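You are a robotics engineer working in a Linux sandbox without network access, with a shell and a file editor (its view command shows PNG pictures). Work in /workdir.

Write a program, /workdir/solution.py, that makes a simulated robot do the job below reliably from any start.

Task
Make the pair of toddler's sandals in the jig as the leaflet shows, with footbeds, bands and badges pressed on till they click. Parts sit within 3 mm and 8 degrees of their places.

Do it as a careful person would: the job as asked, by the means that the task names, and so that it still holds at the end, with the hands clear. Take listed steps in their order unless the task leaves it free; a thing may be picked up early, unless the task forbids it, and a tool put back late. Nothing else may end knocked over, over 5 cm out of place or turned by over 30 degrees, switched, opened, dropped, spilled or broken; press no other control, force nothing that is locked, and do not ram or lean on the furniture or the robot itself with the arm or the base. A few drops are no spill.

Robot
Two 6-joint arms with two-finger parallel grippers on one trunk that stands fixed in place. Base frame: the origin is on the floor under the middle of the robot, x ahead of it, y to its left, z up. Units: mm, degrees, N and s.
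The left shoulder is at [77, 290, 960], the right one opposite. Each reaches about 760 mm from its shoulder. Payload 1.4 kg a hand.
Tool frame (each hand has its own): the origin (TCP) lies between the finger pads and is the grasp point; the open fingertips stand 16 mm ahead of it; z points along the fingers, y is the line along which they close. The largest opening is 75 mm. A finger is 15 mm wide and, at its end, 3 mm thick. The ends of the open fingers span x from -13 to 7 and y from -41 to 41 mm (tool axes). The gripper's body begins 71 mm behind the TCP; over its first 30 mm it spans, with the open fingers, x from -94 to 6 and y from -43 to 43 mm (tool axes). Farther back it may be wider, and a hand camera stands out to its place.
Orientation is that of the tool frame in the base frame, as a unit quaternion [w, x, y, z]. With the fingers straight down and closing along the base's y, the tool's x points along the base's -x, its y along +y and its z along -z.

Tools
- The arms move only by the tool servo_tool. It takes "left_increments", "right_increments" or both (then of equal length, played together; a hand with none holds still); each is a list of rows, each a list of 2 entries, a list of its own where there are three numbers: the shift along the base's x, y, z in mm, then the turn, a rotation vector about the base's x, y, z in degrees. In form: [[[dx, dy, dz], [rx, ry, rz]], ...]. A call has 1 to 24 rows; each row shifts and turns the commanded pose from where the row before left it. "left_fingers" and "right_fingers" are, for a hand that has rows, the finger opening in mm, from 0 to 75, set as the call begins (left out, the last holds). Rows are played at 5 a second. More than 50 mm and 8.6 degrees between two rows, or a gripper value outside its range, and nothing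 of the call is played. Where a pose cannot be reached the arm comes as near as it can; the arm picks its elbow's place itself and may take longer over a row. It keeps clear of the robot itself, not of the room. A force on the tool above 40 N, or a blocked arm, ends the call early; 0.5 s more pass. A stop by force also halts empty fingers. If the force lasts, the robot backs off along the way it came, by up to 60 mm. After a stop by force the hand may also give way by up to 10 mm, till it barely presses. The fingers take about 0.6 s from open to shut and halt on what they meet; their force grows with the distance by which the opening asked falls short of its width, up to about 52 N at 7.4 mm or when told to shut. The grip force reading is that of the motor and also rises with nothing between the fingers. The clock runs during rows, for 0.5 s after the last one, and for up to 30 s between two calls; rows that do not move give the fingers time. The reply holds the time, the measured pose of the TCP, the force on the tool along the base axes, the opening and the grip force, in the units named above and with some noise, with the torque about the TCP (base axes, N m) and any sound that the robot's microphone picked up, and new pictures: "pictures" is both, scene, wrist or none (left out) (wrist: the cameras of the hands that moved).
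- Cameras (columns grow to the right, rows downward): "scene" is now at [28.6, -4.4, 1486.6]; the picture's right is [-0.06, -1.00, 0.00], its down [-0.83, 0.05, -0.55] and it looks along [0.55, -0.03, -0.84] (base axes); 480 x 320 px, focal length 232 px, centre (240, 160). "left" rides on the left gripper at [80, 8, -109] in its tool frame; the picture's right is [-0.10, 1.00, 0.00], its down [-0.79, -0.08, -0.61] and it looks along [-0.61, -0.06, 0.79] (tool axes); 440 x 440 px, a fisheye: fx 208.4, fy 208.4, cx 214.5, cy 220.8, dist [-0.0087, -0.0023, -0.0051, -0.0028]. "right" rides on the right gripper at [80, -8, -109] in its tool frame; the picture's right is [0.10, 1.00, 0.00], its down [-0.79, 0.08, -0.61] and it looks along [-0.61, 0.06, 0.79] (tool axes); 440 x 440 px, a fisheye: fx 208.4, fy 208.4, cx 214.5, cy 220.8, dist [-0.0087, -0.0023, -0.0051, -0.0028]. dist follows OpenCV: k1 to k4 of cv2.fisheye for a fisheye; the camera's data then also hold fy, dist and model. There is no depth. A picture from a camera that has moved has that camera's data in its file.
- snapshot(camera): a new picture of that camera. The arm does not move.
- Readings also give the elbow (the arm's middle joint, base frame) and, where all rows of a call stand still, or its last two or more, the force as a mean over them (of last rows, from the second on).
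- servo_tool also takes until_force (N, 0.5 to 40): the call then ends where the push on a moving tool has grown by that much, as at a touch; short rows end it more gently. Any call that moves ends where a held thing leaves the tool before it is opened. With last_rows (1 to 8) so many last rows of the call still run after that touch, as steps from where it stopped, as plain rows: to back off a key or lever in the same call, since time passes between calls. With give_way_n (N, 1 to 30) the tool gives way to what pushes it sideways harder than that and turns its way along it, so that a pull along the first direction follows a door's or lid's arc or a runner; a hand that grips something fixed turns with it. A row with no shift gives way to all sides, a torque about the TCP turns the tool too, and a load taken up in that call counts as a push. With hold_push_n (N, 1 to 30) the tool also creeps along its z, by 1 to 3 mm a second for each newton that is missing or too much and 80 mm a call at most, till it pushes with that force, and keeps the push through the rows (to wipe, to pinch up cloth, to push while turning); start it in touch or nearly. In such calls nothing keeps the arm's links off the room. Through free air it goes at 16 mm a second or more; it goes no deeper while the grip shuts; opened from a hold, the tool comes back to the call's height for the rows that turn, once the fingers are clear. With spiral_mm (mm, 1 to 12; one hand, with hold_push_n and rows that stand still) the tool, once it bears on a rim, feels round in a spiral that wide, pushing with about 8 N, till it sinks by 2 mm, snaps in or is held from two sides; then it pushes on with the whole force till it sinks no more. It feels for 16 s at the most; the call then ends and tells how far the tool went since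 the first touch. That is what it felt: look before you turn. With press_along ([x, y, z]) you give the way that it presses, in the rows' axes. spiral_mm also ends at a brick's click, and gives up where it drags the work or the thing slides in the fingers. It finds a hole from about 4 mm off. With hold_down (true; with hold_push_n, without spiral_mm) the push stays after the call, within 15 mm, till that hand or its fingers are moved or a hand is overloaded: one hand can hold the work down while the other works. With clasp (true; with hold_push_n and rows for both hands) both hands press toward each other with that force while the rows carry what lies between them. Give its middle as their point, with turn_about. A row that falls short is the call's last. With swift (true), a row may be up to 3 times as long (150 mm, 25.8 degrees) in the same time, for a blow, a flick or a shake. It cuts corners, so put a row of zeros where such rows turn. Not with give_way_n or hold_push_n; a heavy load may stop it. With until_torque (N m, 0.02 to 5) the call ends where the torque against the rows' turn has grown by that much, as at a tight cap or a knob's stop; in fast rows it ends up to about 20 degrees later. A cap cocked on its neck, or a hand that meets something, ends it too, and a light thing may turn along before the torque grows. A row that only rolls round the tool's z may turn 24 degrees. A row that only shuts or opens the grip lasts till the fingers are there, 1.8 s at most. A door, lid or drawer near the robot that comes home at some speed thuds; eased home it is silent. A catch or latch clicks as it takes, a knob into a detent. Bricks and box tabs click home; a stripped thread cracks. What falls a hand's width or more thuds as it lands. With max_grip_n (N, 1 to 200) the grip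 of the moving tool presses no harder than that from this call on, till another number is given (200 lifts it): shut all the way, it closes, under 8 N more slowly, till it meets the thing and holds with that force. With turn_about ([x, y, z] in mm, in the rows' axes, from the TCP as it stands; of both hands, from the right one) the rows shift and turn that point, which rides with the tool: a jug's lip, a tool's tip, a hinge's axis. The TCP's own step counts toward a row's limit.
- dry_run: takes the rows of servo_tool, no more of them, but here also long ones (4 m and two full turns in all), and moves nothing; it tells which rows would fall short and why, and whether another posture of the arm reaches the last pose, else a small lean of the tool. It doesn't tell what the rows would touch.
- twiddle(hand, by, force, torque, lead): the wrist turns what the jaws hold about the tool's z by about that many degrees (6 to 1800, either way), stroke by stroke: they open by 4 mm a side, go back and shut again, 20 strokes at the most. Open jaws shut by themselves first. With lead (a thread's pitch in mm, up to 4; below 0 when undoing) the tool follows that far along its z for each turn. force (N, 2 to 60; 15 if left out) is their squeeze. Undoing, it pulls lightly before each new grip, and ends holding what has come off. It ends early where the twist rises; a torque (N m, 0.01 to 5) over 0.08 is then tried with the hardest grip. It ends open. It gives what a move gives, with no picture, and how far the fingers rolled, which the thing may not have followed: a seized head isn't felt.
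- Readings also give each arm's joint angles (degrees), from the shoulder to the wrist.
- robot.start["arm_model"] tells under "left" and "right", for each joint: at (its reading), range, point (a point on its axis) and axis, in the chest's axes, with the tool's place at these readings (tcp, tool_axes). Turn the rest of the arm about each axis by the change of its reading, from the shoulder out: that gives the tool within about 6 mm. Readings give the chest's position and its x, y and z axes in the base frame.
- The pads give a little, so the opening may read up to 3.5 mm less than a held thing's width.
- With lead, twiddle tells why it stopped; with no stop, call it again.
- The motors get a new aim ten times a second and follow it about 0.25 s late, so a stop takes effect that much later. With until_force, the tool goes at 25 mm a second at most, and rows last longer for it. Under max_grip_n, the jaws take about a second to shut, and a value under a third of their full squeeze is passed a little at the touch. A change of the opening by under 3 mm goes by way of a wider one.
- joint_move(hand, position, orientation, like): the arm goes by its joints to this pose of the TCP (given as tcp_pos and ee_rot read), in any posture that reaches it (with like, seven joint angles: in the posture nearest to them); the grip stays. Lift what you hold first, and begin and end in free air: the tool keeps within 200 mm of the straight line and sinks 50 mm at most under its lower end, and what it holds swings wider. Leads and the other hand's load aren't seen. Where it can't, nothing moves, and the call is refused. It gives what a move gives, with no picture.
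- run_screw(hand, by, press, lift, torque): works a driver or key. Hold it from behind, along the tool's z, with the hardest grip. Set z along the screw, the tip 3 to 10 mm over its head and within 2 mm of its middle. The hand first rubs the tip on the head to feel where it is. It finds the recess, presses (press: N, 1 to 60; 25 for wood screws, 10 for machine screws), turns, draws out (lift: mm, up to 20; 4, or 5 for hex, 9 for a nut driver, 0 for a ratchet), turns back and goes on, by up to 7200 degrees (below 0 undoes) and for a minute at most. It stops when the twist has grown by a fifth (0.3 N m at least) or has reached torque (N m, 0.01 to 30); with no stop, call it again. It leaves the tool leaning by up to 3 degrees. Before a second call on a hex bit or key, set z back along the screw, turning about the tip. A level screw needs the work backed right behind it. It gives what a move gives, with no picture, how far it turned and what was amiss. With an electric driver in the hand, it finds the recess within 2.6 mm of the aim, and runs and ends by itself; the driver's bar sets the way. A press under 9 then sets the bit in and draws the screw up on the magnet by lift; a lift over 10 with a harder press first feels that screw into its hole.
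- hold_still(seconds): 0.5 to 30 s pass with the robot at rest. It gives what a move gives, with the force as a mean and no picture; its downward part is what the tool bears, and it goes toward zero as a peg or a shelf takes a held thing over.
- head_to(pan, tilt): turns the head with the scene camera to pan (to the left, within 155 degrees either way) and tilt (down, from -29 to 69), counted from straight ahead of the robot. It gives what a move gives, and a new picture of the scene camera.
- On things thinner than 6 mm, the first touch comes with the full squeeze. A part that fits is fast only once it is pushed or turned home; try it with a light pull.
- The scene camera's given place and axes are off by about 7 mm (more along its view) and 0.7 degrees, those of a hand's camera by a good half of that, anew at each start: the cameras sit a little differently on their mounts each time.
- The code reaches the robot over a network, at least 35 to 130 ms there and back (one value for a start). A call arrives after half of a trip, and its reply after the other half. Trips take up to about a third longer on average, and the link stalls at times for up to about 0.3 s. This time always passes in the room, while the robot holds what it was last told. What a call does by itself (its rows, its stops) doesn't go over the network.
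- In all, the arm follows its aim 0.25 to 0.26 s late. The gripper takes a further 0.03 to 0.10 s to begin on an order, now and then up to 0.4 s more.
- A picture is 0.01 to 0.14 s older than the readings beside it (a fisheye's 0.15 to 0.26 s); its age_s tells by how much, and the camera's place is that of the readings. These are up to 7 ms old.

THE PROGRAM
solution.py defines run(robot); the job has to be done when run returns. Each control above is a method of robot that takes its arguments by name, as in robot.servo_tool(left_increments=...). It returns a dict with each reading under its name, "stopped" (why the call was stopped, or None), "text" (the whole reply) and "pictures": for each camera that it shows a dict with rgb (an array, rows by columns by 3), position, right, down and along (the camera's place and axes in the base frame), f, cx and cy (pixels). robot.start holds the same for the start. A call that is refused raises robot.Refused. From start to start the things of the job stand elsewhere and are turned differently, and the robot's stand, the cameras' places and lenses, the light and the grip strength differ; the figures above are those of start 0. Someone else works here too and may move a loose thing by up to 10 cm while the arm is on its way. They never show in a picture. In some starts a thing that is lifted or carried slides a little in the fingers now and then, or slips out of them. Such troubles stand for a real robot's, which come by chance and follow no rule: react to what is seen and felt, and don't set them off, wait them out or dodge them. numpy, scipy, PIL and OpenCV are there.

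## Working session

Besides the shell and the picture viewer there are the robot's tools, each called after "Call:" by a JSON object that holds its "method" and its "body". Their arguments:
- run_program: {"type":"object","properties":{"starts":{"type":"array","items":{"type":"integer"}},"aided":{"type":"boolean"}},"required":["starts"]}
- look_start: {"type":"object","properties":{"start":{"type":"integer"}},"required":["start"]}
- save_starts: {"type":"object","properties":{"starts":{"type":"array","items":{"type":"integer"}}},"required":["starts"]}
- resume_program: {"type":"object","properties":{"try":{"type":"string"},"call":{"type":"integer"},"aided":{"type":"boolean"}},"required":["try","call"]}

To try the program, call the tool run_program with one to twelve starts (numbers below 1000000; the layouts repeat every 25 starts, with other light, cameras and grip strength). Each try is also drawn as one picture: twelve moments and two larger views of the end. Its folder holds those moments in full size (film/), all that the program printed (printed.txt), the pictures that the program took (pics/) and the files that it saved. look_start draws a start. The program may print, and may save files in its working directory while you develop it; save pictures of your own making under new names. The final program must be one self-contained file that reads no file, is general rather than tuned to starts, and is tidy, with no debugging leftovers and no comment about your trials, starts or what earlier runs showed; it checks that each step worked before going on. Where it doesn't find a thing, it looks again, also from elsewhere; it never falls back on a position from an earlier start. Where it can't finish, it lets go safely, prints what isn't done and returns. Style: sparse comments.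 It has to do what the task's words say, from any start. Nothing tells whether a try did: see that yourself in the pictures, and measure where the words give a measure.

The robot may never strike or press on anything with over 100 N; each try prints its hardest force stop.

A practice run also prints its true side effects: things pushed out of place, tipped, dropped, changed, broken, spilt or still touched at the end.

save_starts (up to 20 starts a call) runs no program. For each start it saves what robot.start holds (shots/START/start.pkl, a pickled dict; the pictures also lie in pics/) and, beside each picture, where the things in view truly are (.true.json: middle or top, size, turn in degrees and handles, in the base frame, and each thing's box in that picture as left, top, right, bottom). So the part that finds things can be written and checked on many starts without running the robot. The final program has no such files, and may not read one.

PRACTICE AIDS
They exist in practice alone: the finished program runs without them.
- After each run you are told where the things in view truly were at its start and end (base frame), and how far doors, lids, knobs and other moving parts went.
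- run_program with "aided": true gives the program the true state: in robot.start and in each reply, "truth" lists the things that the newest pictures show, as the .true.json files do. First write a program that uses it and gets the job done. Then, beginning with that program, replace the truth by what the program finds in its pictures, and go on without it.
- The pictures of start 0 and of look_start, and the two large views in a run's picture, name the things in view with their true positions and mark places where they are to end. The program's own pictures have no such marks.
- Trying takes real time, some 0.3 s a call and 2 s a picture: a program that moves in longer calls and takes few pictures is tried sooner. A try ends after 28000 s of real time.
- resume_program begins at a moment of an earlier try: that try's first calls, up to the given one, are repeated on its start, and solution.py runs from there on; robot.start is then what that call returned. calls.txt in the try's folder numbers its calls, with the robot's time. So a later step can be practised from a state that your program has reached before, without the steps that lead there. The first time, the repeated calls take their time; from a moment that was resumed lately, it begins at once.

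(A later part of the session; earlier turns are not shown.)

```bash
cd /workdir && cat > hid.py <<'E'
import sys,glob,cv2,numpy as np
# the picture of each run that shows the most of both green modules next to white soles, before the footbeds go on
run=sys.argv[1]; ims=[]
for s in sys.argv[2:]:
    best=(0,None,None)
    for f in sorted(glob.glob(f'runs/{run}_start{s}/pics/*t.png')):
        im=cv2.imread(f); h=cv2.cvtColor(im,cv2.COLOR_BGR2HSV)[60:330,60:380].astype(int)
        H,S,V=h[...,0],h[...,1],h[...,2]
        white=cv2.dilate(((S<50)&(V>150)).astype(np.uint8),np.ones((13,13),np.uint8))>0
        n=[]
        for m in ((H>50)&(H<76)&(S>90),((H<5)|(H>174))&(S>130),(H>21)&(H<33)&(S>150)):
            k,lab,st,_=cv2.connectedComponentsWithStats(m.astype(np.uint8))
            a=sorted([st[i,4] for i in range(1,k) if white[lab==i].mean()>0.2],reverse=True)+[0,0]
            n.append(a[1])
        sc=min(n[0],n[1],n[2]*3)
        if sc>best[0]:best=(sc,f,im)
    print(s,best[:2])
    im=cv2.resize(best[2][60:330,60:380],None,fx=1.5,fy=1.5,interpolation=cv2.INTER_CUBIC);cv2.putText(im,s,(5,20),0,0.7,(0,255,255),2);ims.append(im)
while len(ims)%4:ims.append(ims[0]*0)
cv2.imwrite('v/a.png',np.vstack([np.hstack(ims[i:i+4]) for i in range(0,len(ims),4)]))
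E
python3 hid.py 040 330 331 332 333 334 335 336 337 338 339 340 341
```

```text
330 (np.int32(1), 'runs/040_start330/pics/033_left.png')
331 (np.int32(14), 'runs/040_start331/pics/278_right.png')
332 (np.int32(5), 'runs/040_start332/pics/014_right.png')
333 (np.int32(2), 'runs/040_start333/pics/031_left.png')
334 (np.int32(9), 'runs/040_start334/pics/190_left.png')
335 (np.int32(3), 'runs/040_start335/pics/267_left.png')
336 (np.int32(6), 'runs/040_start336/pics/311_right.png')
337 (np.int32(2), 'runs/040_start337/pics/014_right.png')
338 (np.int32(1), 'runs/040_start338/pics/019_right.png')
339 (np.int32(65), 'runs/040_start339/pics/213_left.png')
340 (np.int32(2), 'runs/040_start340/pics/240_right.png')
341 (np.int32(11), 'runs/040_start341/pics/357_right.png')
```

View /workdir/v/a.png

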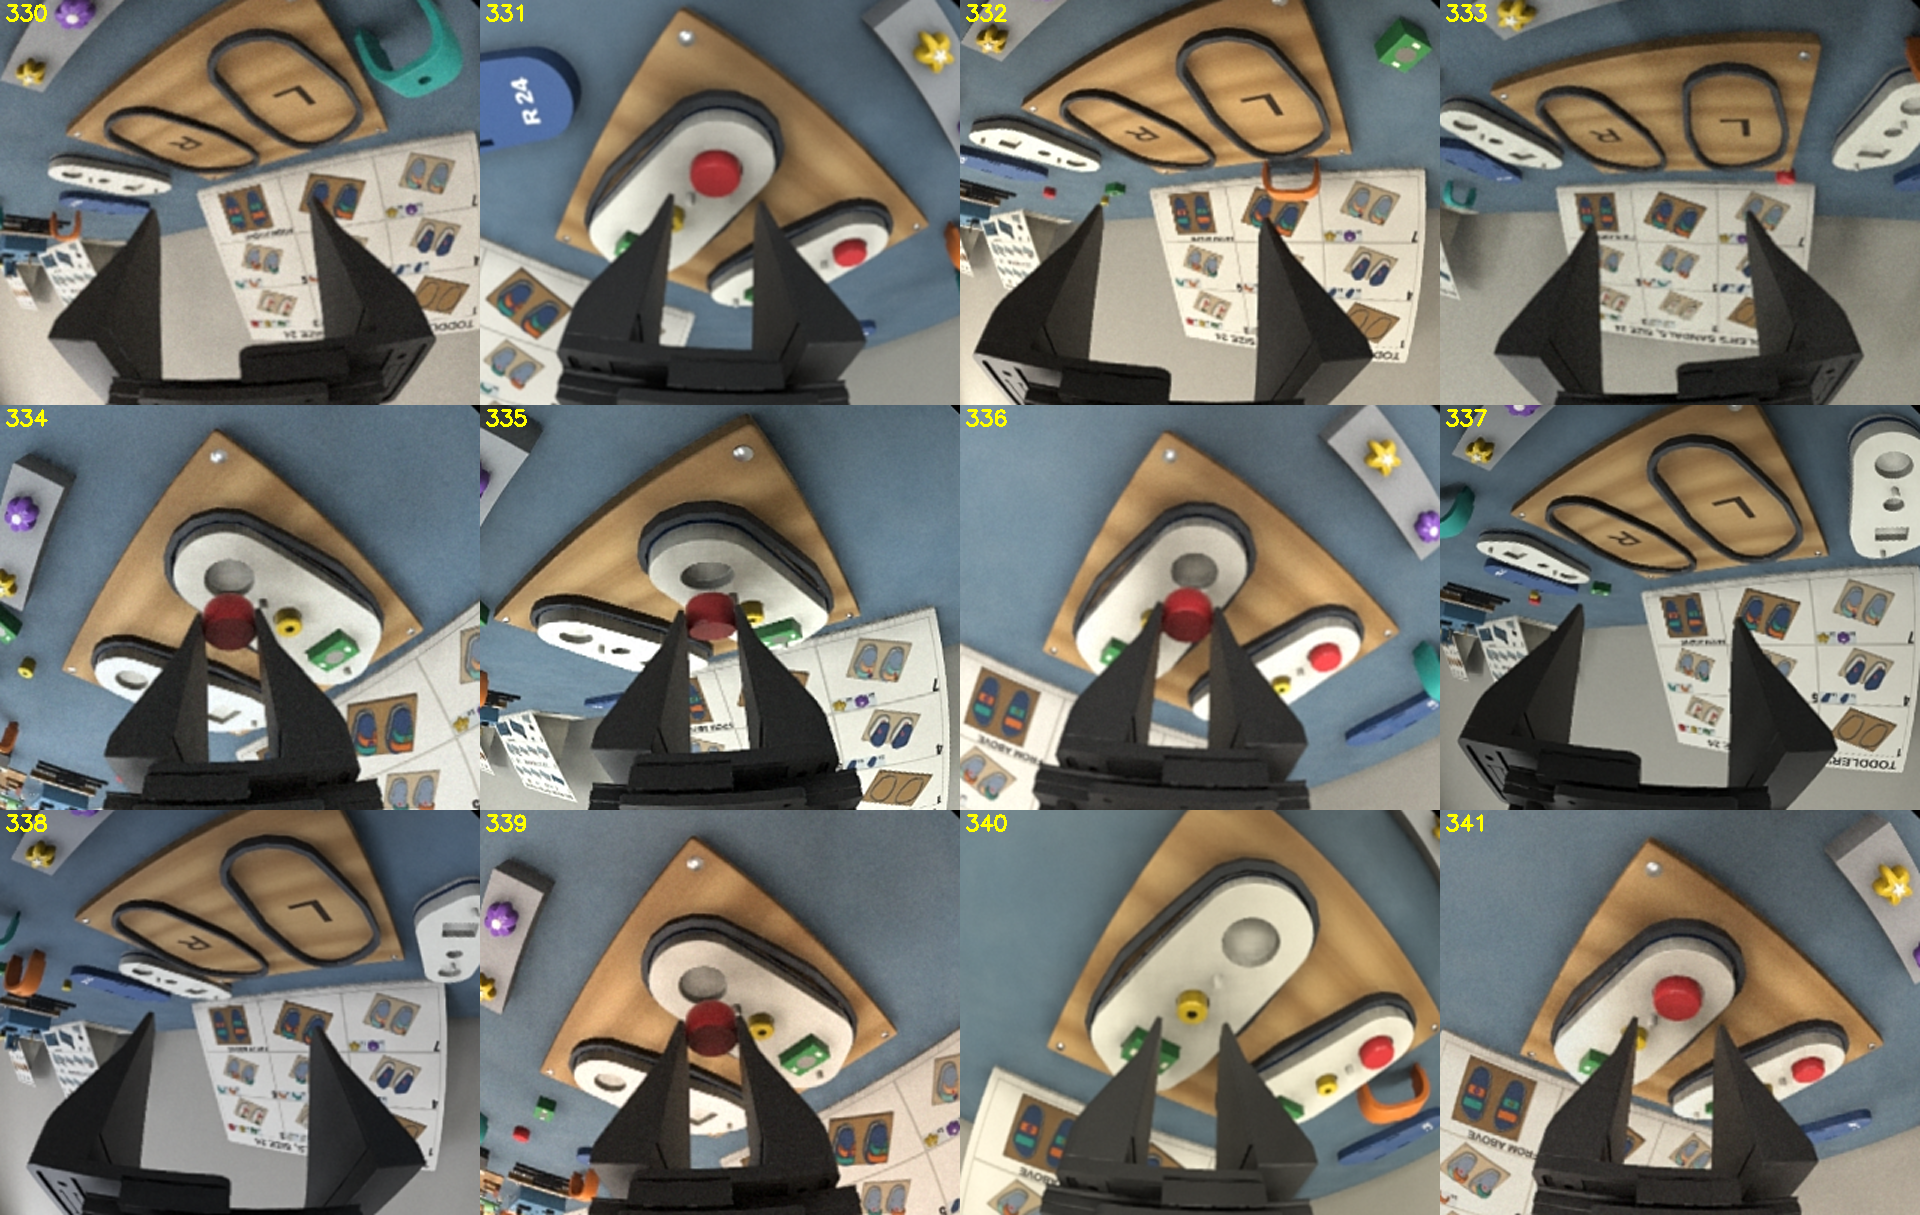

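```bash
cd /workdir && cat > hid.py <<'E'
import sys,glob,cv2,numpy as np,pickle
run=sys.argv[1]; ims=[]
for s in sys.argv[2:]:
    fs=sorted(glob.glob(f'runs/{run}_start{s}/pics/*t.png'))
    hits=[]
    for k,f in enumerate(fs):
        im=cv2.imread(f); h=cv2.cvtColor(im,cv2.COLOR_BGR2HSV)[130:235,170:260].astype(int)
        H,S,V=h[...,0],h[...,1],h[...,2]
        red=((H<5)|(H>174))&(S>130); white=(S<60)&(V>130)
        if red.sum()>250 and white.sum()>1200: hits.append(k)
    ends=[k for k in hits if not any(k<j<=k+3 for j in hits)]
    print(s,[fs[k][-13:] for k in ends])
    for k in (ends+ends)[:2] if len(ends)<2 else ends[-2:]:
        im=cv2.resize(cv2.imread(fs[k])[110:290,125:305],None,fx=1.75,fy=1.75,interpolation=cv2.INTER_CUBIC);cv2.putText(im,s,(5,20),0,0.7,(0,255,255),2);ims.append(im)
while len(ims)%6:ims.append(ims[0]*0)
cv2.imwrite('v/a.png',np.vstack([np.hstack(ims[i:i+6]) for i in range(0,len(ims),6)]))
E
python3 hid.py 040 330 331 332 333 334 335 336 337 338 339 340 341
```

```text
330 ['/240_left.png', '309_right.png']
331 ['/207_left.png', '278_right.png']
332 ['/238_left.png', '306_right.png']
333 ['/170_left.png', '/205_left.png', '274_right.png']
334 ['/198_left.png', '264_right.png']
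335 ['/287_left.png', '353_right.png']
336 ['/231_left.png', '319_right.png']
337 ['/206_left.png', '279_right.png']
338 ['/215_left.png', '283_right.png']
339 ['/221_left.png', '286_right.png']
340 ['/195_left.png', '262_right.png']
341 ['061_right.png', '/241_left.png', '/289_left.png', '357_right.png']
```

View /workdir/v/a.png

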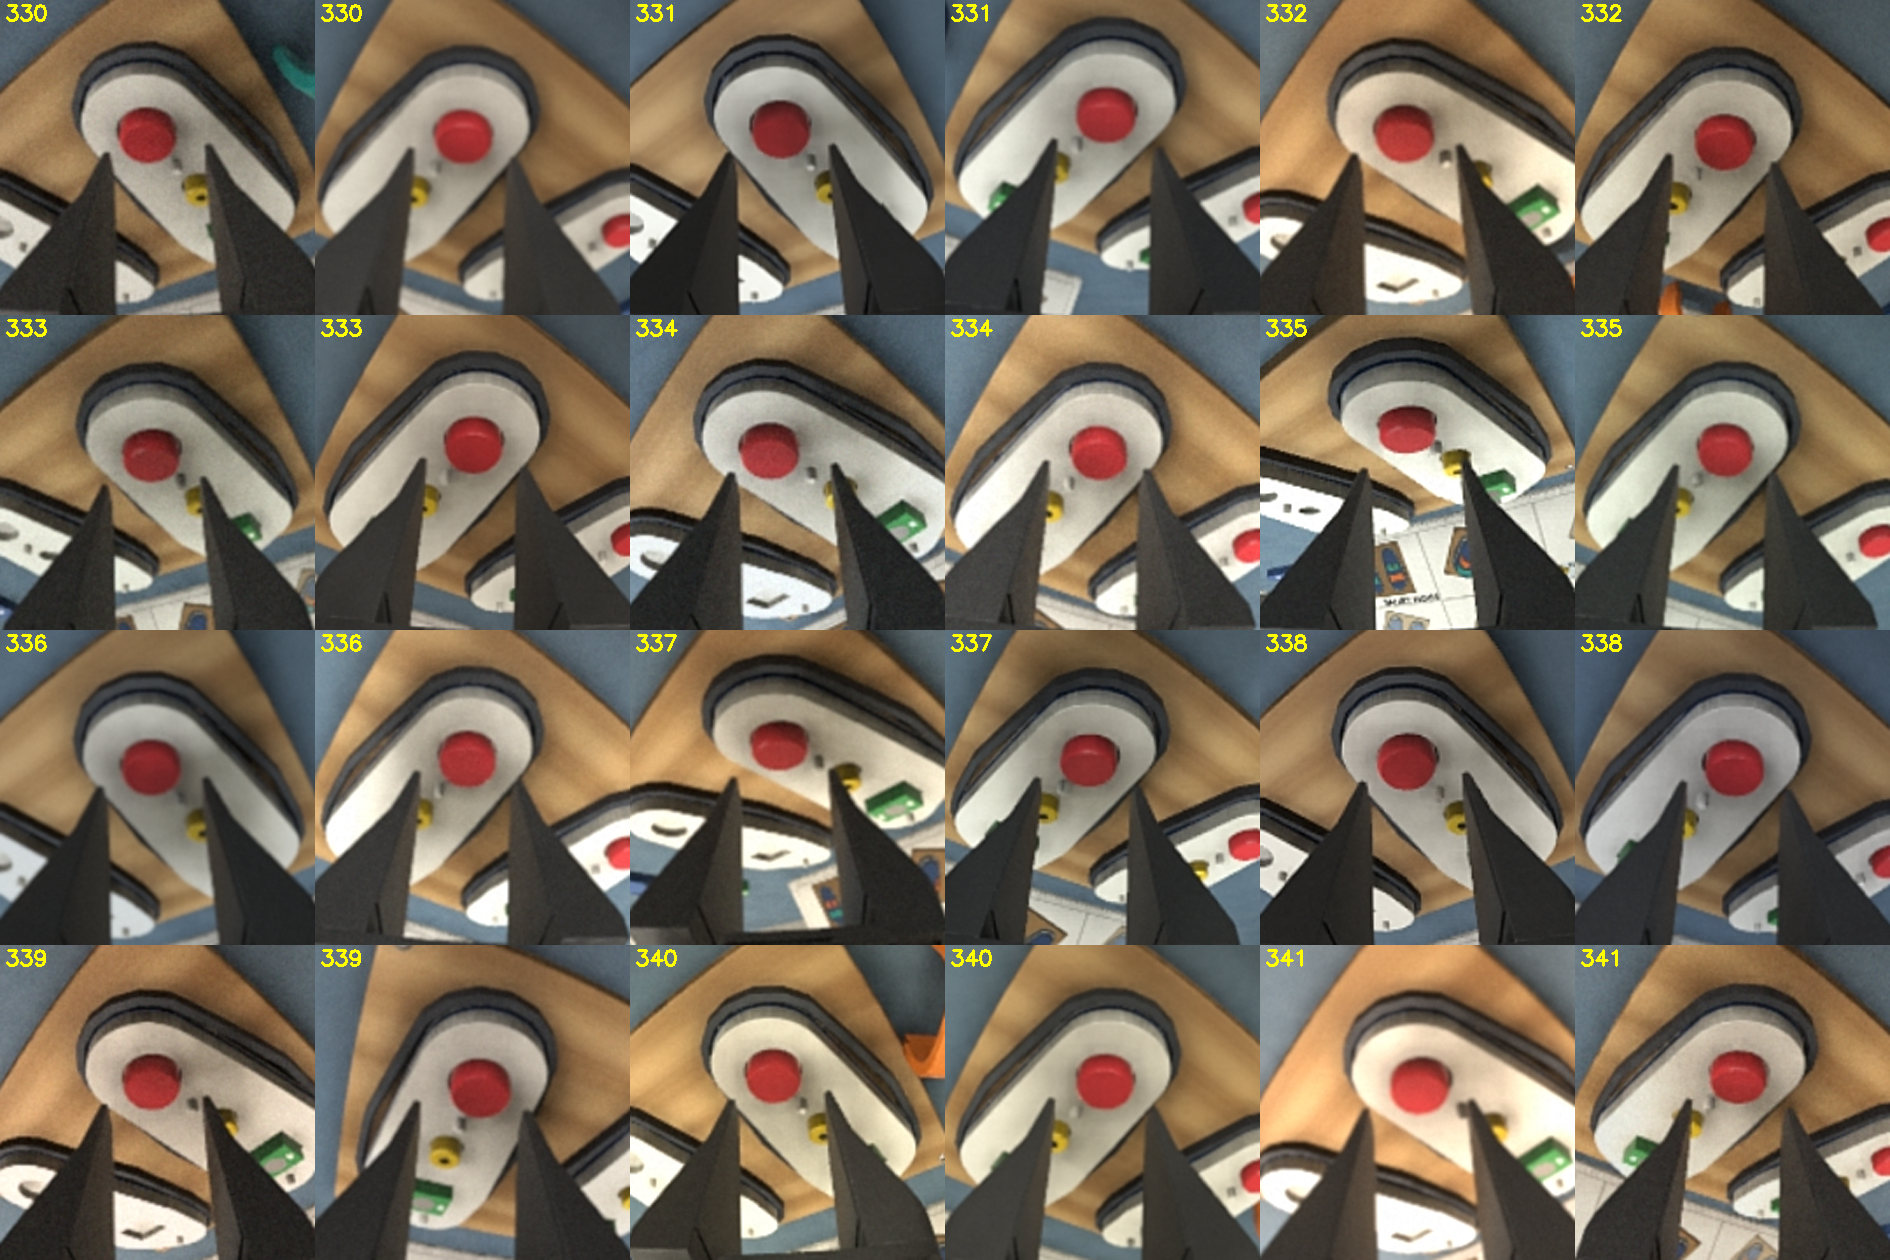

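Call:
{"method": "run_program", "body": {"starts": [342,343,344,345,346,347,348,349,350,351,352,353]}}

```text
start 342: the program ran to its end; ended at 908 s after 502 calls; force stops 0; side effects: none; picture: runs/041_start342/film.png
truly, at the start (base frame, mm): left sandal sole middle [459.0, 198.0, 752.0], turned 94.0 degrees; heel cushion middle [311.0, 355.0, 748.0], turned -1.0 degrees; squeaker middle [308.0, 450.0, 748.0], turned 80.0 degrees; light module middle [583.0, 452.0, 748.0], turned 88.0 degrees; right sandal sole middle [465.0, -201.0, 752.0], turned 83.0 degrees; heel cushion middle [469.0, -444.0, 748.0], turned 145.0 degrees; squeaker middle [307.0, -364.0, 748.0], turned 129.0 degrees; light module middle [602.0, -328.0, 748.0], turned 70.0 degrees; left sandal footbed middle [512.0, 324.0, 747.0], turned -105.0 degrees; orange low sandal band middle [288.0, 130.0, 763.0], turned -118.0 degrees; teal high sandal band middle [247.0, 263.0, 769.0], turned -84.0 degrees; yellow star badge middle [265.0, -31.0, 759.0], turned -90.0 degrees; right sandal footbed middle [450.0, -311.0, 747.0], turned -92.0 degrees; teal low sandal band middle [366.0, -457.0, 763.0], turned -96.0 degrees; orange high sandal band middle [657.0, -417.0, 769.0], turned 55.0 degrees; purple flower badge middle [265.0, 30.0, 759.0], turned -90.0 degrees
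truly, at the end (base frame, mm): left sandal sole middle [441.0, 62.0, 764.0], turned -90.0 degrees; right sandal sole middle [442.0, -62.0, 764.0], turned -90.0 degrees; left sandal footbed middle [441.0, 62.0, 777.0], turned -89.0 degrees; orange low sandal band middle [475.0, 62.0, 796.0], turned -90.0 degrees; teal high sandal band middle [431.0, 62.0, 802.0], turned -89.0 degrees; yellow star badge middle [431.0, 61.0, 832.0], turned -88.0 degrees; right sandal footbed middle [442.0, -62.0, 777.0], turned -90.0 degrees; teal low sandal band middle [476.0, -62.0, 796.0], turned -90.0 degrees; orange high sandal band middle [432.0, -62.0, 802.0], turned 90.0 degrees; purple flower badge middle [432.0, -62.0, 832.0], turned -89.0 degrees; sealer handle middle [280.0, -550.0, 751.0], turned -90.0 degrees; timer module middle [277.0, -650.0, 757.0], turned -90.0 degrees; clamp strip middle [440.0, -527.0, 753.0], turned 0.0 degrees; clamp strip middle [440.0, -575.0, 753.0], turned 0.0 degrees; glass cloth cover middle [440.0, -645.0, 749.0], turned 0.0 degrees
the left sole has been moved
the left sole has been moved
the fingers met something beside the left sole
the left star badge needs another grasp
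the fingers met something beside the left star badge
Both sandals are made.

start 343: the program ran to its end; ended at 792 s after 442 calls; force stops 0; side effects: none; picture: runs/041_start343/film.png
truly, at the start (base frame, mm): left sandal sole middle [467.0, 67.0, 752.0], turned 100.0 degrees; heel cushion middle [658.0, 145.0, 748.0], turned -65.0 degrees; squeaker middle [332.0, 111.0, 748.0], turned 70.0 degrees; light module middle [633.0, 342.0, 748.0], turned -71.0 degrees; right sandal sole middle [481.0, -310.0, 752.0], turned 92.0 degrees; heel cushion middle [466.0, -430.0, 748.0], turned 0.0 degrees; squeaker middle [350.0, -447.0, 748.0], turned 83.0 degrees; light module middle [318.0, -366.0, 748.0], turned 29.0 degrees; left sandal footbed middle [470.0, 249.0, 747.0], turned -75.0 degrees; orange low sandal band middle [347.0, 381.0, 763.0], turned -177.0 degrees; teal high sandal band middle [295.0, 260.0, 769.0], turned 99.0 degrees; yellow star badge middle [265.0, -131.0, 759.0], turned -90.0 degrees; right sandal footbed middle [646.0, -444.0, 747.0], turned 76.0 degrees; teal low sandal band middle [289.0, -230.0, 763.0], turned 58.0 degrees; orange high sandal band middle [237.0, -350.0, 769.0], turned -12.0 degrees; purple flower badge middle [265.0, -70.0, 759.0], turned -90.0 degrees
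truly, at the end (base frame, mm): left sandal sole middle [441.0, -38.0, 764.0], turned -90.0 degrees; right sandal sole middle [442.0, -163.0, 764.0], turned -90.0 degrees; left sandal footbed middle [441.0, -38.0, 777.0], turned -90.0 degrees; orange low sandal band middle [475.0, -37.0, 796.0], turned 90.0 degrees; teal high sandal band middle [431.0, -38.0, 802.0], turned 91.0 degrees; yellow star badge middle [431.0, -39.0, 832.0], turned -91.0 degrees; right sandal footbed middle [442.0, -163.0, 777.0], turned -90.0 degrees; teal low sandal band middle [477.0, -163.0, 796.0], turned 90.0 degrees; orange high sandal band middle [433.0, -163.0, 802.0], turned 91.0 degrees; purple flower badge middle [433.0, -163.0, 832.0], turned -87.0 degrees; sealer handle middle [280.0, -650.0, 751.0], turned -90.0 degrees; timer module middle [277.0, -750.0, 757.0], turned -90.0 degrees; clamp strip middle [440.0, -627.0, 753.0], turned 0.0 degrees; clamp strip middle [440.0, -675.0, 753.0], turned 0.0 degrees; glass cloth cover middle [440.0, -745.0, 749.0], turned 0.0 degrees
the right sole has been moved
the fingers met something beside the right high band
Both sandals are made.

start 344: the program ran to its end; ended at 727 s after 400 calls; force stops 0; side effects: none; picture: runs/041_start344/film.png
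truly, at the start (base frame, mm): left sandal sole middle [501.0, 125.0, 752.0], turned -90.0 degrees; heel cushion middle [491.0, 412.0, 748.0], turned 148.0 degrees; squeaker middle [322.0, 210.0, 748.0], turned -87.0 degrees; light module middle [296.0, 41.0, 748.0], turned 31.0 degrees; right sandal sole middle [529.0, -240.0, 752.0], turned -94.0 degrees; heel cushion middle [374.0, -373.0, 748.0], turned 102.0 degrees; squeaker middle [400.0, -417.0, 748.0], turned -70.0 degrees; light module middle [353.0, -316.0, 748.0], turned -25.0 degrees; left sandal footbed middle [547.0, 282.0, 747.0], turned -90.0 degrees; orange low sandal band middle [632.0, 184.0, 763.0], turned -100.0 degrees; teal high sandal band middle [308.0, 122.0, 769.0], turned -83.0 degrees; yellow star badge middle [315.0, -81.0, 759.0], turned -90.0 degrees; right sandal footbed middle [557.0, -360.0, 747.0], turned -89.0 degrees; teal low sandal band middle [340.0, -215.0, 763.0], turned 5.0 degrees; orange high sandal band middle [325.0, -432.0, 769.0], turned 32.0 degrees; purple flower badge middle [315.0, -20.0, 759.0], turned -90.0 degrees
truly, at the end (base frame, mm): left sandal sole middle [491.0, 11.0, 764.0], turned -90.0 degrees; right sandal sole middle [492.0, -112.0, 764.0], turned -90.0 degrees; left sandal footbed middle [491.0, 11.0, 777.0], turned -90.0 degrees; orange low sandal band middle [525.0, 12.0, 796.0], turned -90.0 degrees; teal high sandal band middle [481.0, 11.0, 802.0], turned -90.0 degrees; yellow star badge middle [481.0, 10.0, 832.0], turned -91.0 degrees; right sandal footbed middle [492.0, -112.0, 777.0], turned -90.0 degrees; teal low sandal band middle [526.0, -112.0, 796.0], turned -90.0 degrees; orange high sandal band middle [482.0, -112.0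, 802.0], turned 90.0 degrees; purple flower badge middle [482.0, -112.0, 832.0], turned -89.0 degrees; sealer handle middle [330.0, -600.0, 751.0], turned -90.0 degrees; timer module middle [327.0, -700.0, 757.0], turned -90.0 degrees; clamp strip middle [490.0, -577.0, 753.0], turned 0.0 degrees; clamp strip middle [490.0, -625.0, 753.0], turned 0.0 degrees; glass cloth cover middle [490.0, -695.0, 749.0], turned 0.0 degrees
the left sole has been moved
Both sandals are made.

start 345: the program ran to its end; ended at 761 s after 432 calls; force stops 0; side effects: none; picture: runs/041_start345/film.png
truly, at the start (base frame, mm): left sandal sole middle [582.0, 485.0, 752.0], turned -74.0 degrees; heel cushion middle [513.0, 282.0, 748.0], turned -18.0 degrees; squeaker middle [374.0, 458.0, 748.0], turned 155.0 degrees; light module middle [302.0, 266.0, 748.0], turned -102.0 degrees; right sandal sole middle [555.0, -152.0, 752.0], turned -72.0 degrees; heel cushion middle [330.0, -195.0, 748.0], turned 117.0 degrees; squeaker middle [284.0, -329.0, 748.0], turned -23.0 degrees; light module middle [418.0, -276.0, 748.0], turned 126.0 degrees; left sandal footbed middle [503.0, 361.0, 747.0], turned -90.0 degrees; orange low sandal band middle [294.0, 350.0, 763.0], turned 24.0 degrees; teal high sandal band middle [386.0, 203.0, 769.0], turned -115.0 degrees; yellow star badge middle [315.0, 19.0, 759.0], turned -90.0 degrees; right sandal footbed middle [601.0, -322.0, 747.0], turned 108.0 degrees; teal low sandal band middle [428.0, -382.0, 763.0], turned -100.0 degrees; orange high sandal band middle [281.0, 167.0, 769.0], turned -61.0 degrees; purple flower badge middle [315.0, 80.0, 759.0], turned -90.0 degrees
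truly, at the end (base frame, mm): left sandal sole middle [491.0, 111.0, 764.0], turned -90.0 degrees; right sandal sole middle [491.0, -12.0, 764.0], turned -90.0 degrees; left sandal footbed middle [491.0, 111.0, 777.0], turned -90.0 degrees; orange low sandal band middle [526.0, 111.0, 796.0], turned 90.0 degrees; teal high sandal band middle [482.0, 111.0, 802.0], turned -90.0 degrees; yellow star badge middle [482.0, 110.0, 832.0], turned -89.0 degrees; right sandal footbed middle [491.0, -12.0, 777.0], turned -90.0 degrees; teal low sandal band middle [526.0, -12.0, 796.0], turned -91.0 degrees; orange high sandal band middle [482.0, -12.0, 802.0], turned 90.0 degrees; purple flower badge middle [482.0, -12.0, 832.0], turned -90.0 degrees; sealer handle middle [330.0, -500.0, 751.0], turned -90.0 degrees; timer module middle [327.0, -600.0, 757.0], turned -90.0 degrees; clamp strip middle [490.0, -525.0, 753.0], turned 0.0 degrees; clamp strip middle [490.0, -477.0, 753.0], turned 0.0 degrees; glass cloth cover middle [490.0, -595.0, 749.0], turned 0.0 degrees; spare sealer arm middle [300.0, -862.0, 776.0], turned -90.0 degrees
Both sandals are made.

start 346: the program ran to its end; ended at 1824 s after 1316 calls; force stops 8, the hardest at 61 N; side effects: none; picture: runs/041_start346/film.png
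truly, at the start (base frame, mm): left sandal sole middle [521.0, 233.0, 752.0], turned -92.0 degrees; heel cushion middle [585.0, 383.0, 748.0], turned -151.0 degrees; squeaker middle [590.0, 430.0, 748.0], turned 5.0 degrees; light module middle [358.0, 312.0, 748.0], turned 113.0 degrees; right sandal sole middle [514.0, -124.0, 752.0], turned 67.0 degrees; heel cushion middle [554.0, -436.0, 748.0], turned 78.0 degrees; squeaker middle [298.0, -87.0, 748.0], turned -119.0 degrees; light module middle [309.0, -241.0, 748.0], turned 54.0 degrees; left sandal footbed middle [474.0, 394.0, 747.0], turned -163.0 degrees; orange low sandal band middle [332.0, 143.0, 763.0], turned 66.0 degrees; teal high sandal band middle [313.0, 478.0, 769.0], turned 160.0 degrees; yellow star badge middle [315.0, 19.0, 759.0], turned -90.0 degrees; right sandal footbed middle [507.0, -280.0, 747.0], turned -88.0 degrees; teal low sandal band middle [346.0, -318.0, 763.0], turned 27.0 degrees; purple flower badge middle [315.0, 80.0, 759.0], turned -90.0 degrees; leaflet middle [757.0, 90.0, 873.0], turned -93.0 degrees
truly, at the end (base frame, mm): left sandal sole middle [481.0, 224.0, 752.0], turned -93.0 degrees; heel cushion middle [585.0, 383.0, 748.0], turned -151.0 degrees; squeaker middle [590.0, 430.0, 748.0], turned 5.0 degrees; light module middle [358.0, 312.0, 748.0], turned 113.0 degrees; right sandal sole middle [514.0, -124.0, 752.0], turned 67.0 degrees; heel cushion middle [554.0, -436.0, 748.0], turned 78.0 degrees; squeaker middle [298.0, -87.0, 748.0], turned -119.0 degrees; light module middle [309.0, -241.0, 748.0], turned 54.0 degrees; left sandal footbed middle [474.0, 394.0, 747.0], turned -163.0 degrees; orange low sandal band middle [319.0, 142.0, 763.0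], turned 79.0 degrees; teal high sandal band middle [313.0, 478.0, 769.0], turned 160.0 degrees; right sandal footbed middle [507.0, -280.0, 747.0], turned -88.0 degrees; teal low sandal band middle [346.0, -318.0, 763.0], turned 27.0 degrees; orange high sandal band middle [742.0, -185.0, 769.0], turned 55.0 degrees; purple flower badge middle [315.0, 80.0, 759.0], turned -90.0 degrees; sealer handle middle [330.0, -500.0, 751.0], turned -90.0 degrees
the left sole cannot be put in as it is held
the left sole does not go in
the left arm met something
the left sole cannot be put in as it is held
the left sole cannot be put in as it is held
the left arm did not get to its goal: stopped in row 13 (left hand): the force on the tool passed its limit at 44 N (the readings are from after the stop); the commanded pose is now the measured one
the left arm met something
the left arm did not get to its goal: stopped in row 9 (left hand): the force on the tool passed its limit at 42 N (the readings are from after the stop); the commanded pose is now the measured one
the left arm did not get to its goal: stopped in row 13 (left hand): the arm was blocked; the commanded pose is now the measured one
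the left sole cannot be put in as it is held
the left sole cannot be put in as it is held
the left arm did not get to its goal: stopped in row 13 (left hand): the force on the tool passed its limit at 57 N (the readings are from after the stop); the commanded pose is now the measured one
the left arm met something
the left sole cannot be put in as it is held
the left arm did not get to its goal: stopped in row 11 (left hand): the force on the tool passed its limit at 45 N (the readings are from after the stop); the commanded pose is now the measured one
the left sole cannot be put in as it is held
the left arm met something
the left arm did not get to its goal: it was held back
the left arm did not get to its goal: stopped in row 10 (left hand): the held thing left the tool; the commanded pose is now the measured one
the left sole slipped out
the fingers missed the left sole
the left arm met something
the left arm did not get to its goal: stopped in row 5 (left hand): the force on the tool passed its limit at 47 N (the readings are from after the stop); the commanded pose is now the measured one
the left arm met something
the left arm did not get to its goal: stopped in row 9 (left hand): the force on the tool passed its limit at 40 N (the readings are from after the stop); the commanded pose is now the measured one
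that step keeps failing
Not fitted: left sole, right sole, left light module, left squeaker, left heel cushion, right light module, right squeaker, right heel cushion, left footbed, right footbed, left low band, right low band, left high band, right high band, left star badge, right flower badge

start 347: the program ran to its end; ended at 801 s after 447 calls; force stops 0; side effects: none; picture: runs/041_start347/film.png
truly, at the start (base frame, mm): left sandal sole middle [577.0, 198.0, 752.0], turned -95.0 degrees; heel cushion middle [350.0, 295.0, 748.0], turned 94.0 degrees; squeaker middle [406.0, 232.0, 748.0], turned -168.0 degrees; light module middle [342.0, 468.0, 748.0], turned -89.0 degrees; right sandal sole middle [602.0, -206.0, 752.0], turned 53.0 degrees; heel cushion middle [428.0, -393.0, 748.0], turned 52.0 degrees; squeaker middle [386.0, -197.0, 748.0], turned -121.0 degrees; light module middle [345.0, -443.0, 748.0], turned 156.0 degrees; left sandal footbed middle [520.0, 353.0, 747.0], turned -89.0 degrees; orange low sandal band middle [352.0, 157.0, 763.0], turned 69.0 degrees; teal high sandal band middle [525.0, 478.0, 769.0], turned -24.0 degrees; yellow star badge middle [365.0, -31.0, 759.0], turned -90.0 degrees; right sandal footbed middle [693.0, -358.0, 747.0], turned -81.0 degrees; teal low sandal band middle [399.0, -288.0, 763.0], turned -5.0 degrees; orange high sandal band middle [575.0, -463.0, 769.0], turned 15.0 degrees; purple flower badge middle [365.0, 30.0, 759.0], turned -90.0 degrees
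truly, at the end (base frame, mm): left sandal sole middle [542.0, 62.0, 764.0], turned -90.0 degrees; right sandal sole middle [541.0, -62.0, 764.0], turned -90.0 degrees; left sandal footbed middle [542.0, 62.0, 777.0], turned -90.0 degrees; orange low sandal band middle [577.0, 62.0, 796.0], turned 89.0 degrees; teal high sandal band middle [533.0, 62.0, 802.0], turned -91.0 degrees; yellow star badge middle [533.0, 61.0, 832.0], turned -91.0 degrees; right sandal footbed middle [541.0, -62.0, 777.0], turned -90.0 degrees; teal low sandal band middle [575.0, -62.0, 796.0], turned -90.0 degrees; orange high sandal band middle [531.0, -62.0, 802.0], turned 91.0 degrees; purple flower badge middle [531.0, -62.0, 832.0], turned -84.0 degrees; sealer handle middle [380.0, -550.0, 751.0], turned -90.0 degrees; timer module middle [377.0, -650.0, 757.0], turned -90.0 degrees; clamp strip middle [540.0, -527.0, 753.0], turned 0.0 degrees; clamp strip middle [540.0, -575.0, 753.0], turned 0.0 degrees; glass cloth cover middle [540.0, -645.0, 749.0], turned 0.0 degrees
the left high band needs another grasp
Both sandals are made.

start 348: the program ran to its end; ended at 2090 s after 943 calls; force stops 0; side effects: none; picture: runs/041_start348/film.png
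truly, at the start (base frame, mm): left sandal sole middle [490.0, 135.0, 752.0], turned -95.0 degrees; heel cushion middle [565.0, 418.0, 748.0], turned -164.0 degrees; squeaker middle [358.0, 262.0, 748.0], turned 48.0 degrees; light module middle [436.0, 302.0, 748.0], turned 69.0 degrees; right sandal sole middle [506.0, -249.0, 752.0], turned -85.0 degrees; heel cushion middle [308.0, -319.0, 748.0], turned -45.0 degrees; squeaker middle [478.0, -433.0, 748.0], turned 151.0 degrees; light module middle [552.0, -476.0, 748.0], turned 124.0 degrees; left sandal footbed middle [573.0, 289.0, 747.0], turned 98.0 degrees; orange low sandal band middle [333.0, 121.0, 763.0], turned -30.0 degrees; teal high sandal band middle [291.0, 283.0, 769.0], turned 66.0 degrees; yellow star badge middle [315.0, -81.0, 759.0], turned -90.0 degrees; right sandal footbed middle [510.0, -363.0, 747.0], turned -88.0 degrees; teal low sandal band middle [333.0, -246.0, 763.0], turned -74.0 degrees; orange high sandal band middle [369.0, -405.0, 769.0], turned -138.0 degrees; purple flower badge middle [315.0, -20.0, 759.0], turned -90.0 degrees
truly, at the end (base frame, mm): left sandal sole middle [491.0, 12.0, 764.0], turned -89.0 degrees; heel cushion middle [435.0, 11.0, 771.0], turned 153.0 degrees; squeaker middle [481.0, 11.0, 771.0], turned 33.0 degrees; light module middle [528.0, 12.0, 771.0], turned 90.0 degrees; right sandal sole middle [491.0, -112.0, 764.0], turned -91.0 degrees; heel cushion middle [308.0, -319.0, 748.0], turned -45.0 degrees; squeaker middle [479.0, -433.0, 748.0], turned 151.0 degrees; light module middle [581.0, -485.0, 748.0], turned 123.0 degrees; left sandal footbed middle [573.0, 289.0, 747.0], turned 98.0 degrees; orange low sandal band middle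 [333.0, 121.0, 763.0], turned -30.0 degrees; teal high sandal band middle [291.0, 283.0, 769.0], turned 66.0 degrees; yellow star badge middle [315.0, -81.0, 759.0], turned -90.0 degrees; right sandal footbed middle [510.0, -363.0, 747.0], turned -88.0 degrees; teal low sandal band middle [333.0, -246.0, 763.0], turned -74.0 degrees; orange high sandal band middle [369.0, -405.0, 769.0], turned -138.0 degrees; purple flower badge middle [315.0, -20.0, 759.0], turned -90.0 degrees
the right sole is not where it was
the right sole is not where it was
the right sole is not home
the right sole is not where it was
the right sole is not where it was
the right sole is not where it was
the right sole is not where it was
the right sole is not where it was
the right sole is not home
the right sole is not home
the right sole is not home
the right sole is not where it was
the right sole is not where it was
the right sole is not home
the right light module is not where it was
the right light module is not where it was
the right light module is not where it was
the right light module is not where it was
the right light module is not where it was
the right light module is not where it was
the right light module is not where it was
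the right light module is not where it was
the right light module is not where it was
the right light module is not where it was
the right light module has been moved
the right light module is not where it was
the right light module is not where it was
the right light module has been moved
the right light module is not where it was
the right light module is not where it was
the right light module is not where it was
the right light module is not where it was
the right light module has been moved
the right light module is not where it was
the right light module is not where it was
the right light module is not where it was
the right light module is not where it was
the right light module is not where it was
that step keeps failing
Not fitted: right light module, right squeaker, right heel cushion, left footbed, right footbed, left low band, right low band, left high band, right high band, left star badge, right flower badge

start 349: the program ran to its end; ended at 1030 s after 558 calls; force stops 0; side effects: none; picture: runs/041_start349/film.png
truly, at the start (base frame, mm): left sandal sole middle [555.0, 141.0, 752.0], turned -81.0 degrees; squeaker middle [486.0, 229.0, 748.0], turned -3.0 degrees; light module middle [449.0, 389.0, 748.0], turned -120.0 degrees; right sandal sole middle [621.0, -214.0, 752.0], turned 102.0 degrees; heel cushion middle [453.0, -452.0, 748.0], turned -1.0 degrees; squeaker middle [400.0, -330.0, 748.0], turned -119.0 degrees; light module middle [388.0, -475.0, 748.0], turned 144.0 degrees; left sandal footbed middle [606.0, 288.0, 747.0], turned -72.0 degrees; orange low sandal band middle [401.0, 197.0, 763.0], turned 111.0 degrees; teal high sandal band middle [574.0, 427.0, 769.0], turned -142.0 degrees;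 yellow star badge middle [415.0, -81.0, 759.0], turned -90.0 degrees; right sandal footbed middle [598.0, -417.0, 747.0], turned -164.0 degrees; teal low sandal band middle [407.0, -201.0, 763.0], turned -146.0 degrees; orange high sandal band middle [736.0, -431.0, 769.0], turned -44.0 degrees; purple flower badge middle [415.0, -20.0, 759.0], turned -90.0 degrees
truly, at the end (base frame, mm): left sandal sole middle [592.0, 11.0, 764.0], turned -90.0 degrees; right sandal sole middle [592.0, -112.0, 764.0], turned -90.0 degrees; left sandal footbed middle [592.0, 11.0, 777.0], turned -89.0 degrees; orange low sandal band middle [627.0, 11.0, 796.0], turned 90.0 degrees; teal high sandal band middle [583.0, 11.0, 802.0], turned 91.0 degrees; yellow star badge middle [583.0, 10.0, 832.0], turned -89.0 degrees; right sandal footbed middle [592.0, -112.0, 777.0], turned -90.0 degrees; teal low sandal band middle [627.0, -112.0, 796.0], turned -90.0 degrees; orange high sandal band middle [583.0, -112.0, 802.0], turned 90.0 degrees; purple flower badge middle [583.0, -112.0, 832.0], turned -90.0 degrees; sealer handle middle [430.0, -600.0, 751.0], turned -90.0 degrees; timer module middle [427.0, -700.0, 757.0], turned -90.0 degrees; clamp strip middle [590.0, -577.0, 753.0], turned 0.0 degrees
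the left low band has been moved
the left low band is not where it was
that is the right high band
Both sandals are made.

start 350: the program ran to its end; ended at 986 s after 523 calls; force stops 0; side effects: none; picture: runs/041_start350/film.png
truly, at the start (base frame, mm): left sandal sole middle [569.0, 181.0, 752.0], turned 168.0 degrees; heel cushion middle [512.0, 305.0, 748.0], turned 174.0 degrees; squeaker middle [522.0, 436.0, 748.0], turned 86.0 degrees; light module middle [494.0, 354.0, 748.0], turned 108.0 degrees; right sandal sole middle [646.0, -227.0, 752.0], turned -88.0 degrees; heel cushion middle [618.0, -489.0, 748.0], turned 21.0 degrees; squeaker middle [480.0, -554.0, 748.0], turned -153.0 degrees; light module middle [494.0, -264.0, 748.0], turned -105.0 degrees; left sandal footbed middle [772.0, 322.0, 747.0], turned 175.0 degrees; orange low sandal band middle [415.0, 266.0, 763.0], turned -148.0 degrees; teal high sandal band middle [404.0, 137.0, 769.0], turned 52.0 degrees; yellow star badge middle [415.0, -81.0, 759.0], turned -90.0 degrees; right sandal footbed middle [639.0, -360.0, 747.0], turned -117.0 degrees; teal low sandal band middle [476.0, -439.0, 763.0], turned 18.0 degrees; orange high sandal band middle [405.0, -235.0, 769.0], turned 75.0 degrees; purple flower badge middle [415.0, -20.0, 759.0], turned -90.0 degrees
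truly, at the end (base frame, mm): left sandal sole middle [592.0, 12.0, 764.0], turned -90.0 degrees; right sandal sole middle [591.0, -112.0, 764.0], turned -90.0 degrees; left sandal footbed middle [592.0, 12.0, 777.0], turned -90.0 degrees; orange low sandal band middle [626.0, 12.0, 796.0], turned -90.0 degrees; teal high sandal band middle [582.0, 12.0, 802.0], turned 91.0 degrees; yellow star badge middle [582.0, 11.0, 832.0], turned -90.0 degrees; right sandal footbed middle [591.0, -112.0, 777.0], turned -90.0 degrees; teal low sandal band middle [626.0, -112.0, 796.0], turned 90.0 degrees; orange high sandal band middle [582.0, -112.0, 802.0], turned 90.0 degrees; purple flower badge middle [582.0, -112.0, 832.0], turned -89.0 degrees; sealer handle middle [430.0, -600.0, 751.0], turned -90.0 degrees; timer module middle [427.0, -700.0, 757.0], turned -90.0 degrees
Both sandals are made.

start 351: the program ran to its end; ended at 1087 s after 649 calls; force stops 0; side effects: none; picture: runs/041_start351/film.png
truly, at the start (base frame, mm): left sandal sole middle [513.0, 429.0, 752.0], turned 102.0 degrees; heel cushion middle [443.0, 563.0, 748.0], turned 20.0 degrees; squeaker middle [637.0, 397.0, 748.0], turned -105.0 degrees; light module middle [679.0, 683.0, 748.0], turned 120.0 degrees; right sandal sole middle [504.0, 45.0, 752.0], turned -90.0 degrees; heel cushion middle [389.0, -223.0, 748.0], turned 87.0 degrees; light module middle [361.0, 35.0, 748.0], turned -86.0 degrees; left sandal footbed middle [600.0, 555.0, 747.0], turned -86.0 degrees; orange low sandal band middle [315.0, 561.0, 763.0], turned 150.0 degrees; teal high sandal band middle [293.0, 390.0, 769.0], turned -54.0 degrees; yellow star badge middle [315.0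, 219.0, 759.0], turned -90.0 degrees; right sandal footbed middle [408.0, -87.0, 747.0], turned -102.0 degrees; teal low sandal band middle [325.0, 116.0, 763.0], turned -51.0 degrees; orange high sandal band middle [650.0, -54.0, 769.0], turned -56.0 degrees; purple flower badge middle [315.0, 280.0, 759.0], turned -90.0 degrees; sealer handle middle [330.0, -300.0, 751.0], turned -90.0 degrees
truly, at the end (base frame, mm): left sandal sole middle [492.0, 311.0, 764.0], turned -90.0 degrees; right sandal sole middle [492.0, 188.0, 764.0], turned -90.0 degrees; left sandal footbed middle [492.0, 311.0, 777.0], turned -90.0 degrees; orange low sandal band middle [526.0, 311.0, 796.0], turned 89.0 degrees; teal high sandal band middle [482.0, 311.0, 802.0], turned -90.0 degrees; yellow star badge middle [482.0, 310.0, 832.0], turned -90.0 degrees; right sandal footbed middle [492.0, 188.0, 777.0], turned -90.0 degrees; teal low sandal band middle [527.0, 188.0, 796.0], turned -90.0 degrees; orange high sandal band middle [483.0, 188.0, 802.0], turned -90.0 degrees; purple flower badge middle [483.0, 188.0, 832.0], turned -91.0 degrees; spare sealer arm middle [300.0, -662.0, 776.0], turned -90.0 degrees; timer module middle [327.0, -400.0, 757.0], turned -90.0 degrees; insulating bar middle [390.0, -660.0, 765.0], turned -90.0 degrees; sealer handle middle [330.0, -300.0, 751.0], turned -90.0 degrees; glass cloth cover middle [490.0, -395.0, 749.0], turned 0.0 degrees; clamp strip middle [490.0, -325.0, 753.0], turned 0.0 degrees
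the left light module needs another grasp
the left squeaker needs another grasp
Both sandals are made.

start 352: the program ran to its end; ended at 800 s after 436 calls; force stops 0; side effects: none; picture: runs/041_start352/film.png
truly, at the start (base frame, mm): left sandal sole middle [468.0, 232.0, 752.0], turned -85.0 degrees; heel cushion middle [548.0, 502.0, 748.0], turned -72.0 degrees; squeaker middle [260.0, 288.0, 748.0], turned -100.0 degrees; light module middle [433.0, 500.0, 748.0], turned -66.0 degrees; right sandal sole middle [502.0, -167.0, 752.0], turned 64.0 degrees; heel cushion middle [248.0, -322.0, 748.0], turned 178.0 degrees; squeaker middle [265.0, -123.0, 748.0], turned 127.0 degrees; light module middle [288.0, -74.0, 748.0], turned -94.0 degrees; left sandal footbed middle [443.0, 390.0, 747.0], turned -106.0 degrees; orange low sandal band middle [315.0, 497.0, 763.0], turned -176.0 degrees; teal high sandal band middle [244.0, 342.0, 769.0], turned -11.0 degrees; yellow star badge middle [265.0, 19.0, 759.0], turned -90.0 degrees; right sandal footbed middle [527.0, -328.0, 747.0], turned 113.0 degrees; teal low sandal band middle [282.0, 205.0, 763.0], turned 15.0 degrees; orange high sandal band middle [267.0, -387.0, 769.0], turned -153.0 degrees; purple flower badge middle [265.0, 80.0, 759.0], turned -90.0 degrees
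truly, at the end (base frame, mm): left sandal sole middle [442.0, 111.0, 764.0], turned -90.0 degrees; right sandal sole middle [442.0, -11.0, 764.0], turned -90.0 degrees; left sandal footbed middle [442.0, 111.0, 777.0], turned -89.0 degrees; orange low sandal band middle [477.0, 112.0, 796.0], turned 91.0 degrees; teal high sandal band middle [433.0, 111.0, 802.0], turned -90.0 degrees; yellow star badge middle [433.0, 110.0, 832.0], turned -88.0 degrees; right sandal footbed middle [442.0, -11.0, 777.0], turned -90.0 degrees; teal low sandal band middle [476.0, -11.0, 796.0], turned 90.0 degrees; orange high sandal band middle [432.0, -11.0, 802.0], turned -90.0 degrees; purple flower badge middle [432.0, -11.0, 832.0], turned -88.0 degrees; sealer handle middle [280.0, -500.0, 751.0], turned -90.0 degrees; timer module middle [277.0, -600.0, 757.0], turned -90.0 degrees; clamp strip middle [440.0, -525.0, 753.0], turned 0.0 degrees; clamp strip middle [440.0, -477.0, 753.0], turned 0.0 degrees; glass cloth cover middle [440.0, -595.0, 749.0], turned 0.0 degrees; spare sealer arm middle [250.0, -862.0, 776.0], turned -90.0 degrees
the left squeaker is not where it was
the fingers met something beside the left star badge
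Both sandals are made.

start 353: the program ran to its end; ended at 822 s after 443 calls; force stops 0; side effects: none; picture: runs/041_start353/film.png
truly, at the start (base frame, mm): left sandal sole middle [493.0, 107.0, 752.0], turned 91.0 degrees; heel cushion middle [654.0, 280.0, 748.0], turned 176.0 degrees; squeaker middle [509.0, 358.0, 748.0], turned -180.0 degrees; light module middle [373.0, 282.0, 748.0], turned -67.0 degrees; right sandal sole middle [500.0, -294.0, 752.0], turned -83.0 degrees; heel cushion middle [283.0, -420.0, 748.0], turned 2.0 degrees; squeaker middle [356.0, -370.0, 748.0], turned -104.0 degrees; light module middle [350.0, -444.0, 748.0], turned -102.0 degrees; left sandal footbed middle [509.0, 225.0, 747.0], turned -96.0 degrees; orange low sandal band middle [295.0, 234.0, 763.0], turned -46.0 degrees; teal high sandal band middle [295.0, 368.0, 769.0], turned -20.0 degrees; yellow star badge middle [265.0, -131.0, 759.0], turned -90.0 degrees; right sandal footbed middle [522.0, -439.0, 747.0], turned -117.0 degrees; teal low sandal band middle [327.0, -285.0, 763.0], turned 139.0 degrees; orange high sandal band middle [238.0, -225.0, 769.0], turned -72.0 degrees; purple flower badge middle [265.0, -70.0, 759.0], turned -90.0 degrees
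truly, at the end (base frame, mm): left sandal sole middle [441.0, -39.0, 764.0], turned -90.0 degrees; right sandal sole middle [441.0, -162.0, 764.0], turned -90.0 degrees; left sandal footbed middle [441.0, -39.0, 777.0], turned -90.0 degrees; orange low sandal band middle [476.0, -39.0, 796.0], turned -90.0 degrees; teal high sandal band middle [432.0, -39.0, 802.0], turned -90.0 degrees; yellow star badge middle [432.0, -40.0, 832.0], turned -90.0 degrees; right sandal footbed middle [441.0, -162.0, 777.0], turned -91.0 degrees; teal low sandal band middle [476.0, -162.0, 796.0], turned 90.0 degrees; orange high sandal band middle [432.0, -162.0, 802.0], turned -91.0 degrees; purple flower badge middle [432.0, -162.0, 832.0], turned -89.0 degrees; sealer handle middle [280.0, -650.0, 751.0], turned -90.0 degrees; clamp strip middle [440.0, -627.0, 753.0], turned 0.0 degrees; timer module middle [277.0, -750.0, 757.0], turned -90.0 degrees; clamp strip middle [440.0, -675.0, 753.0], turned 0.0 degrees; glass cloth cover middle [440.0, -745.0, 749.0], turned 0.0 degrees
the right sole sits badly in the fingers
the fingers met something beside the left star badge
the fingers met something beside the left star badge
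the right flower badge needs another grasp
Both sandals are made.
```

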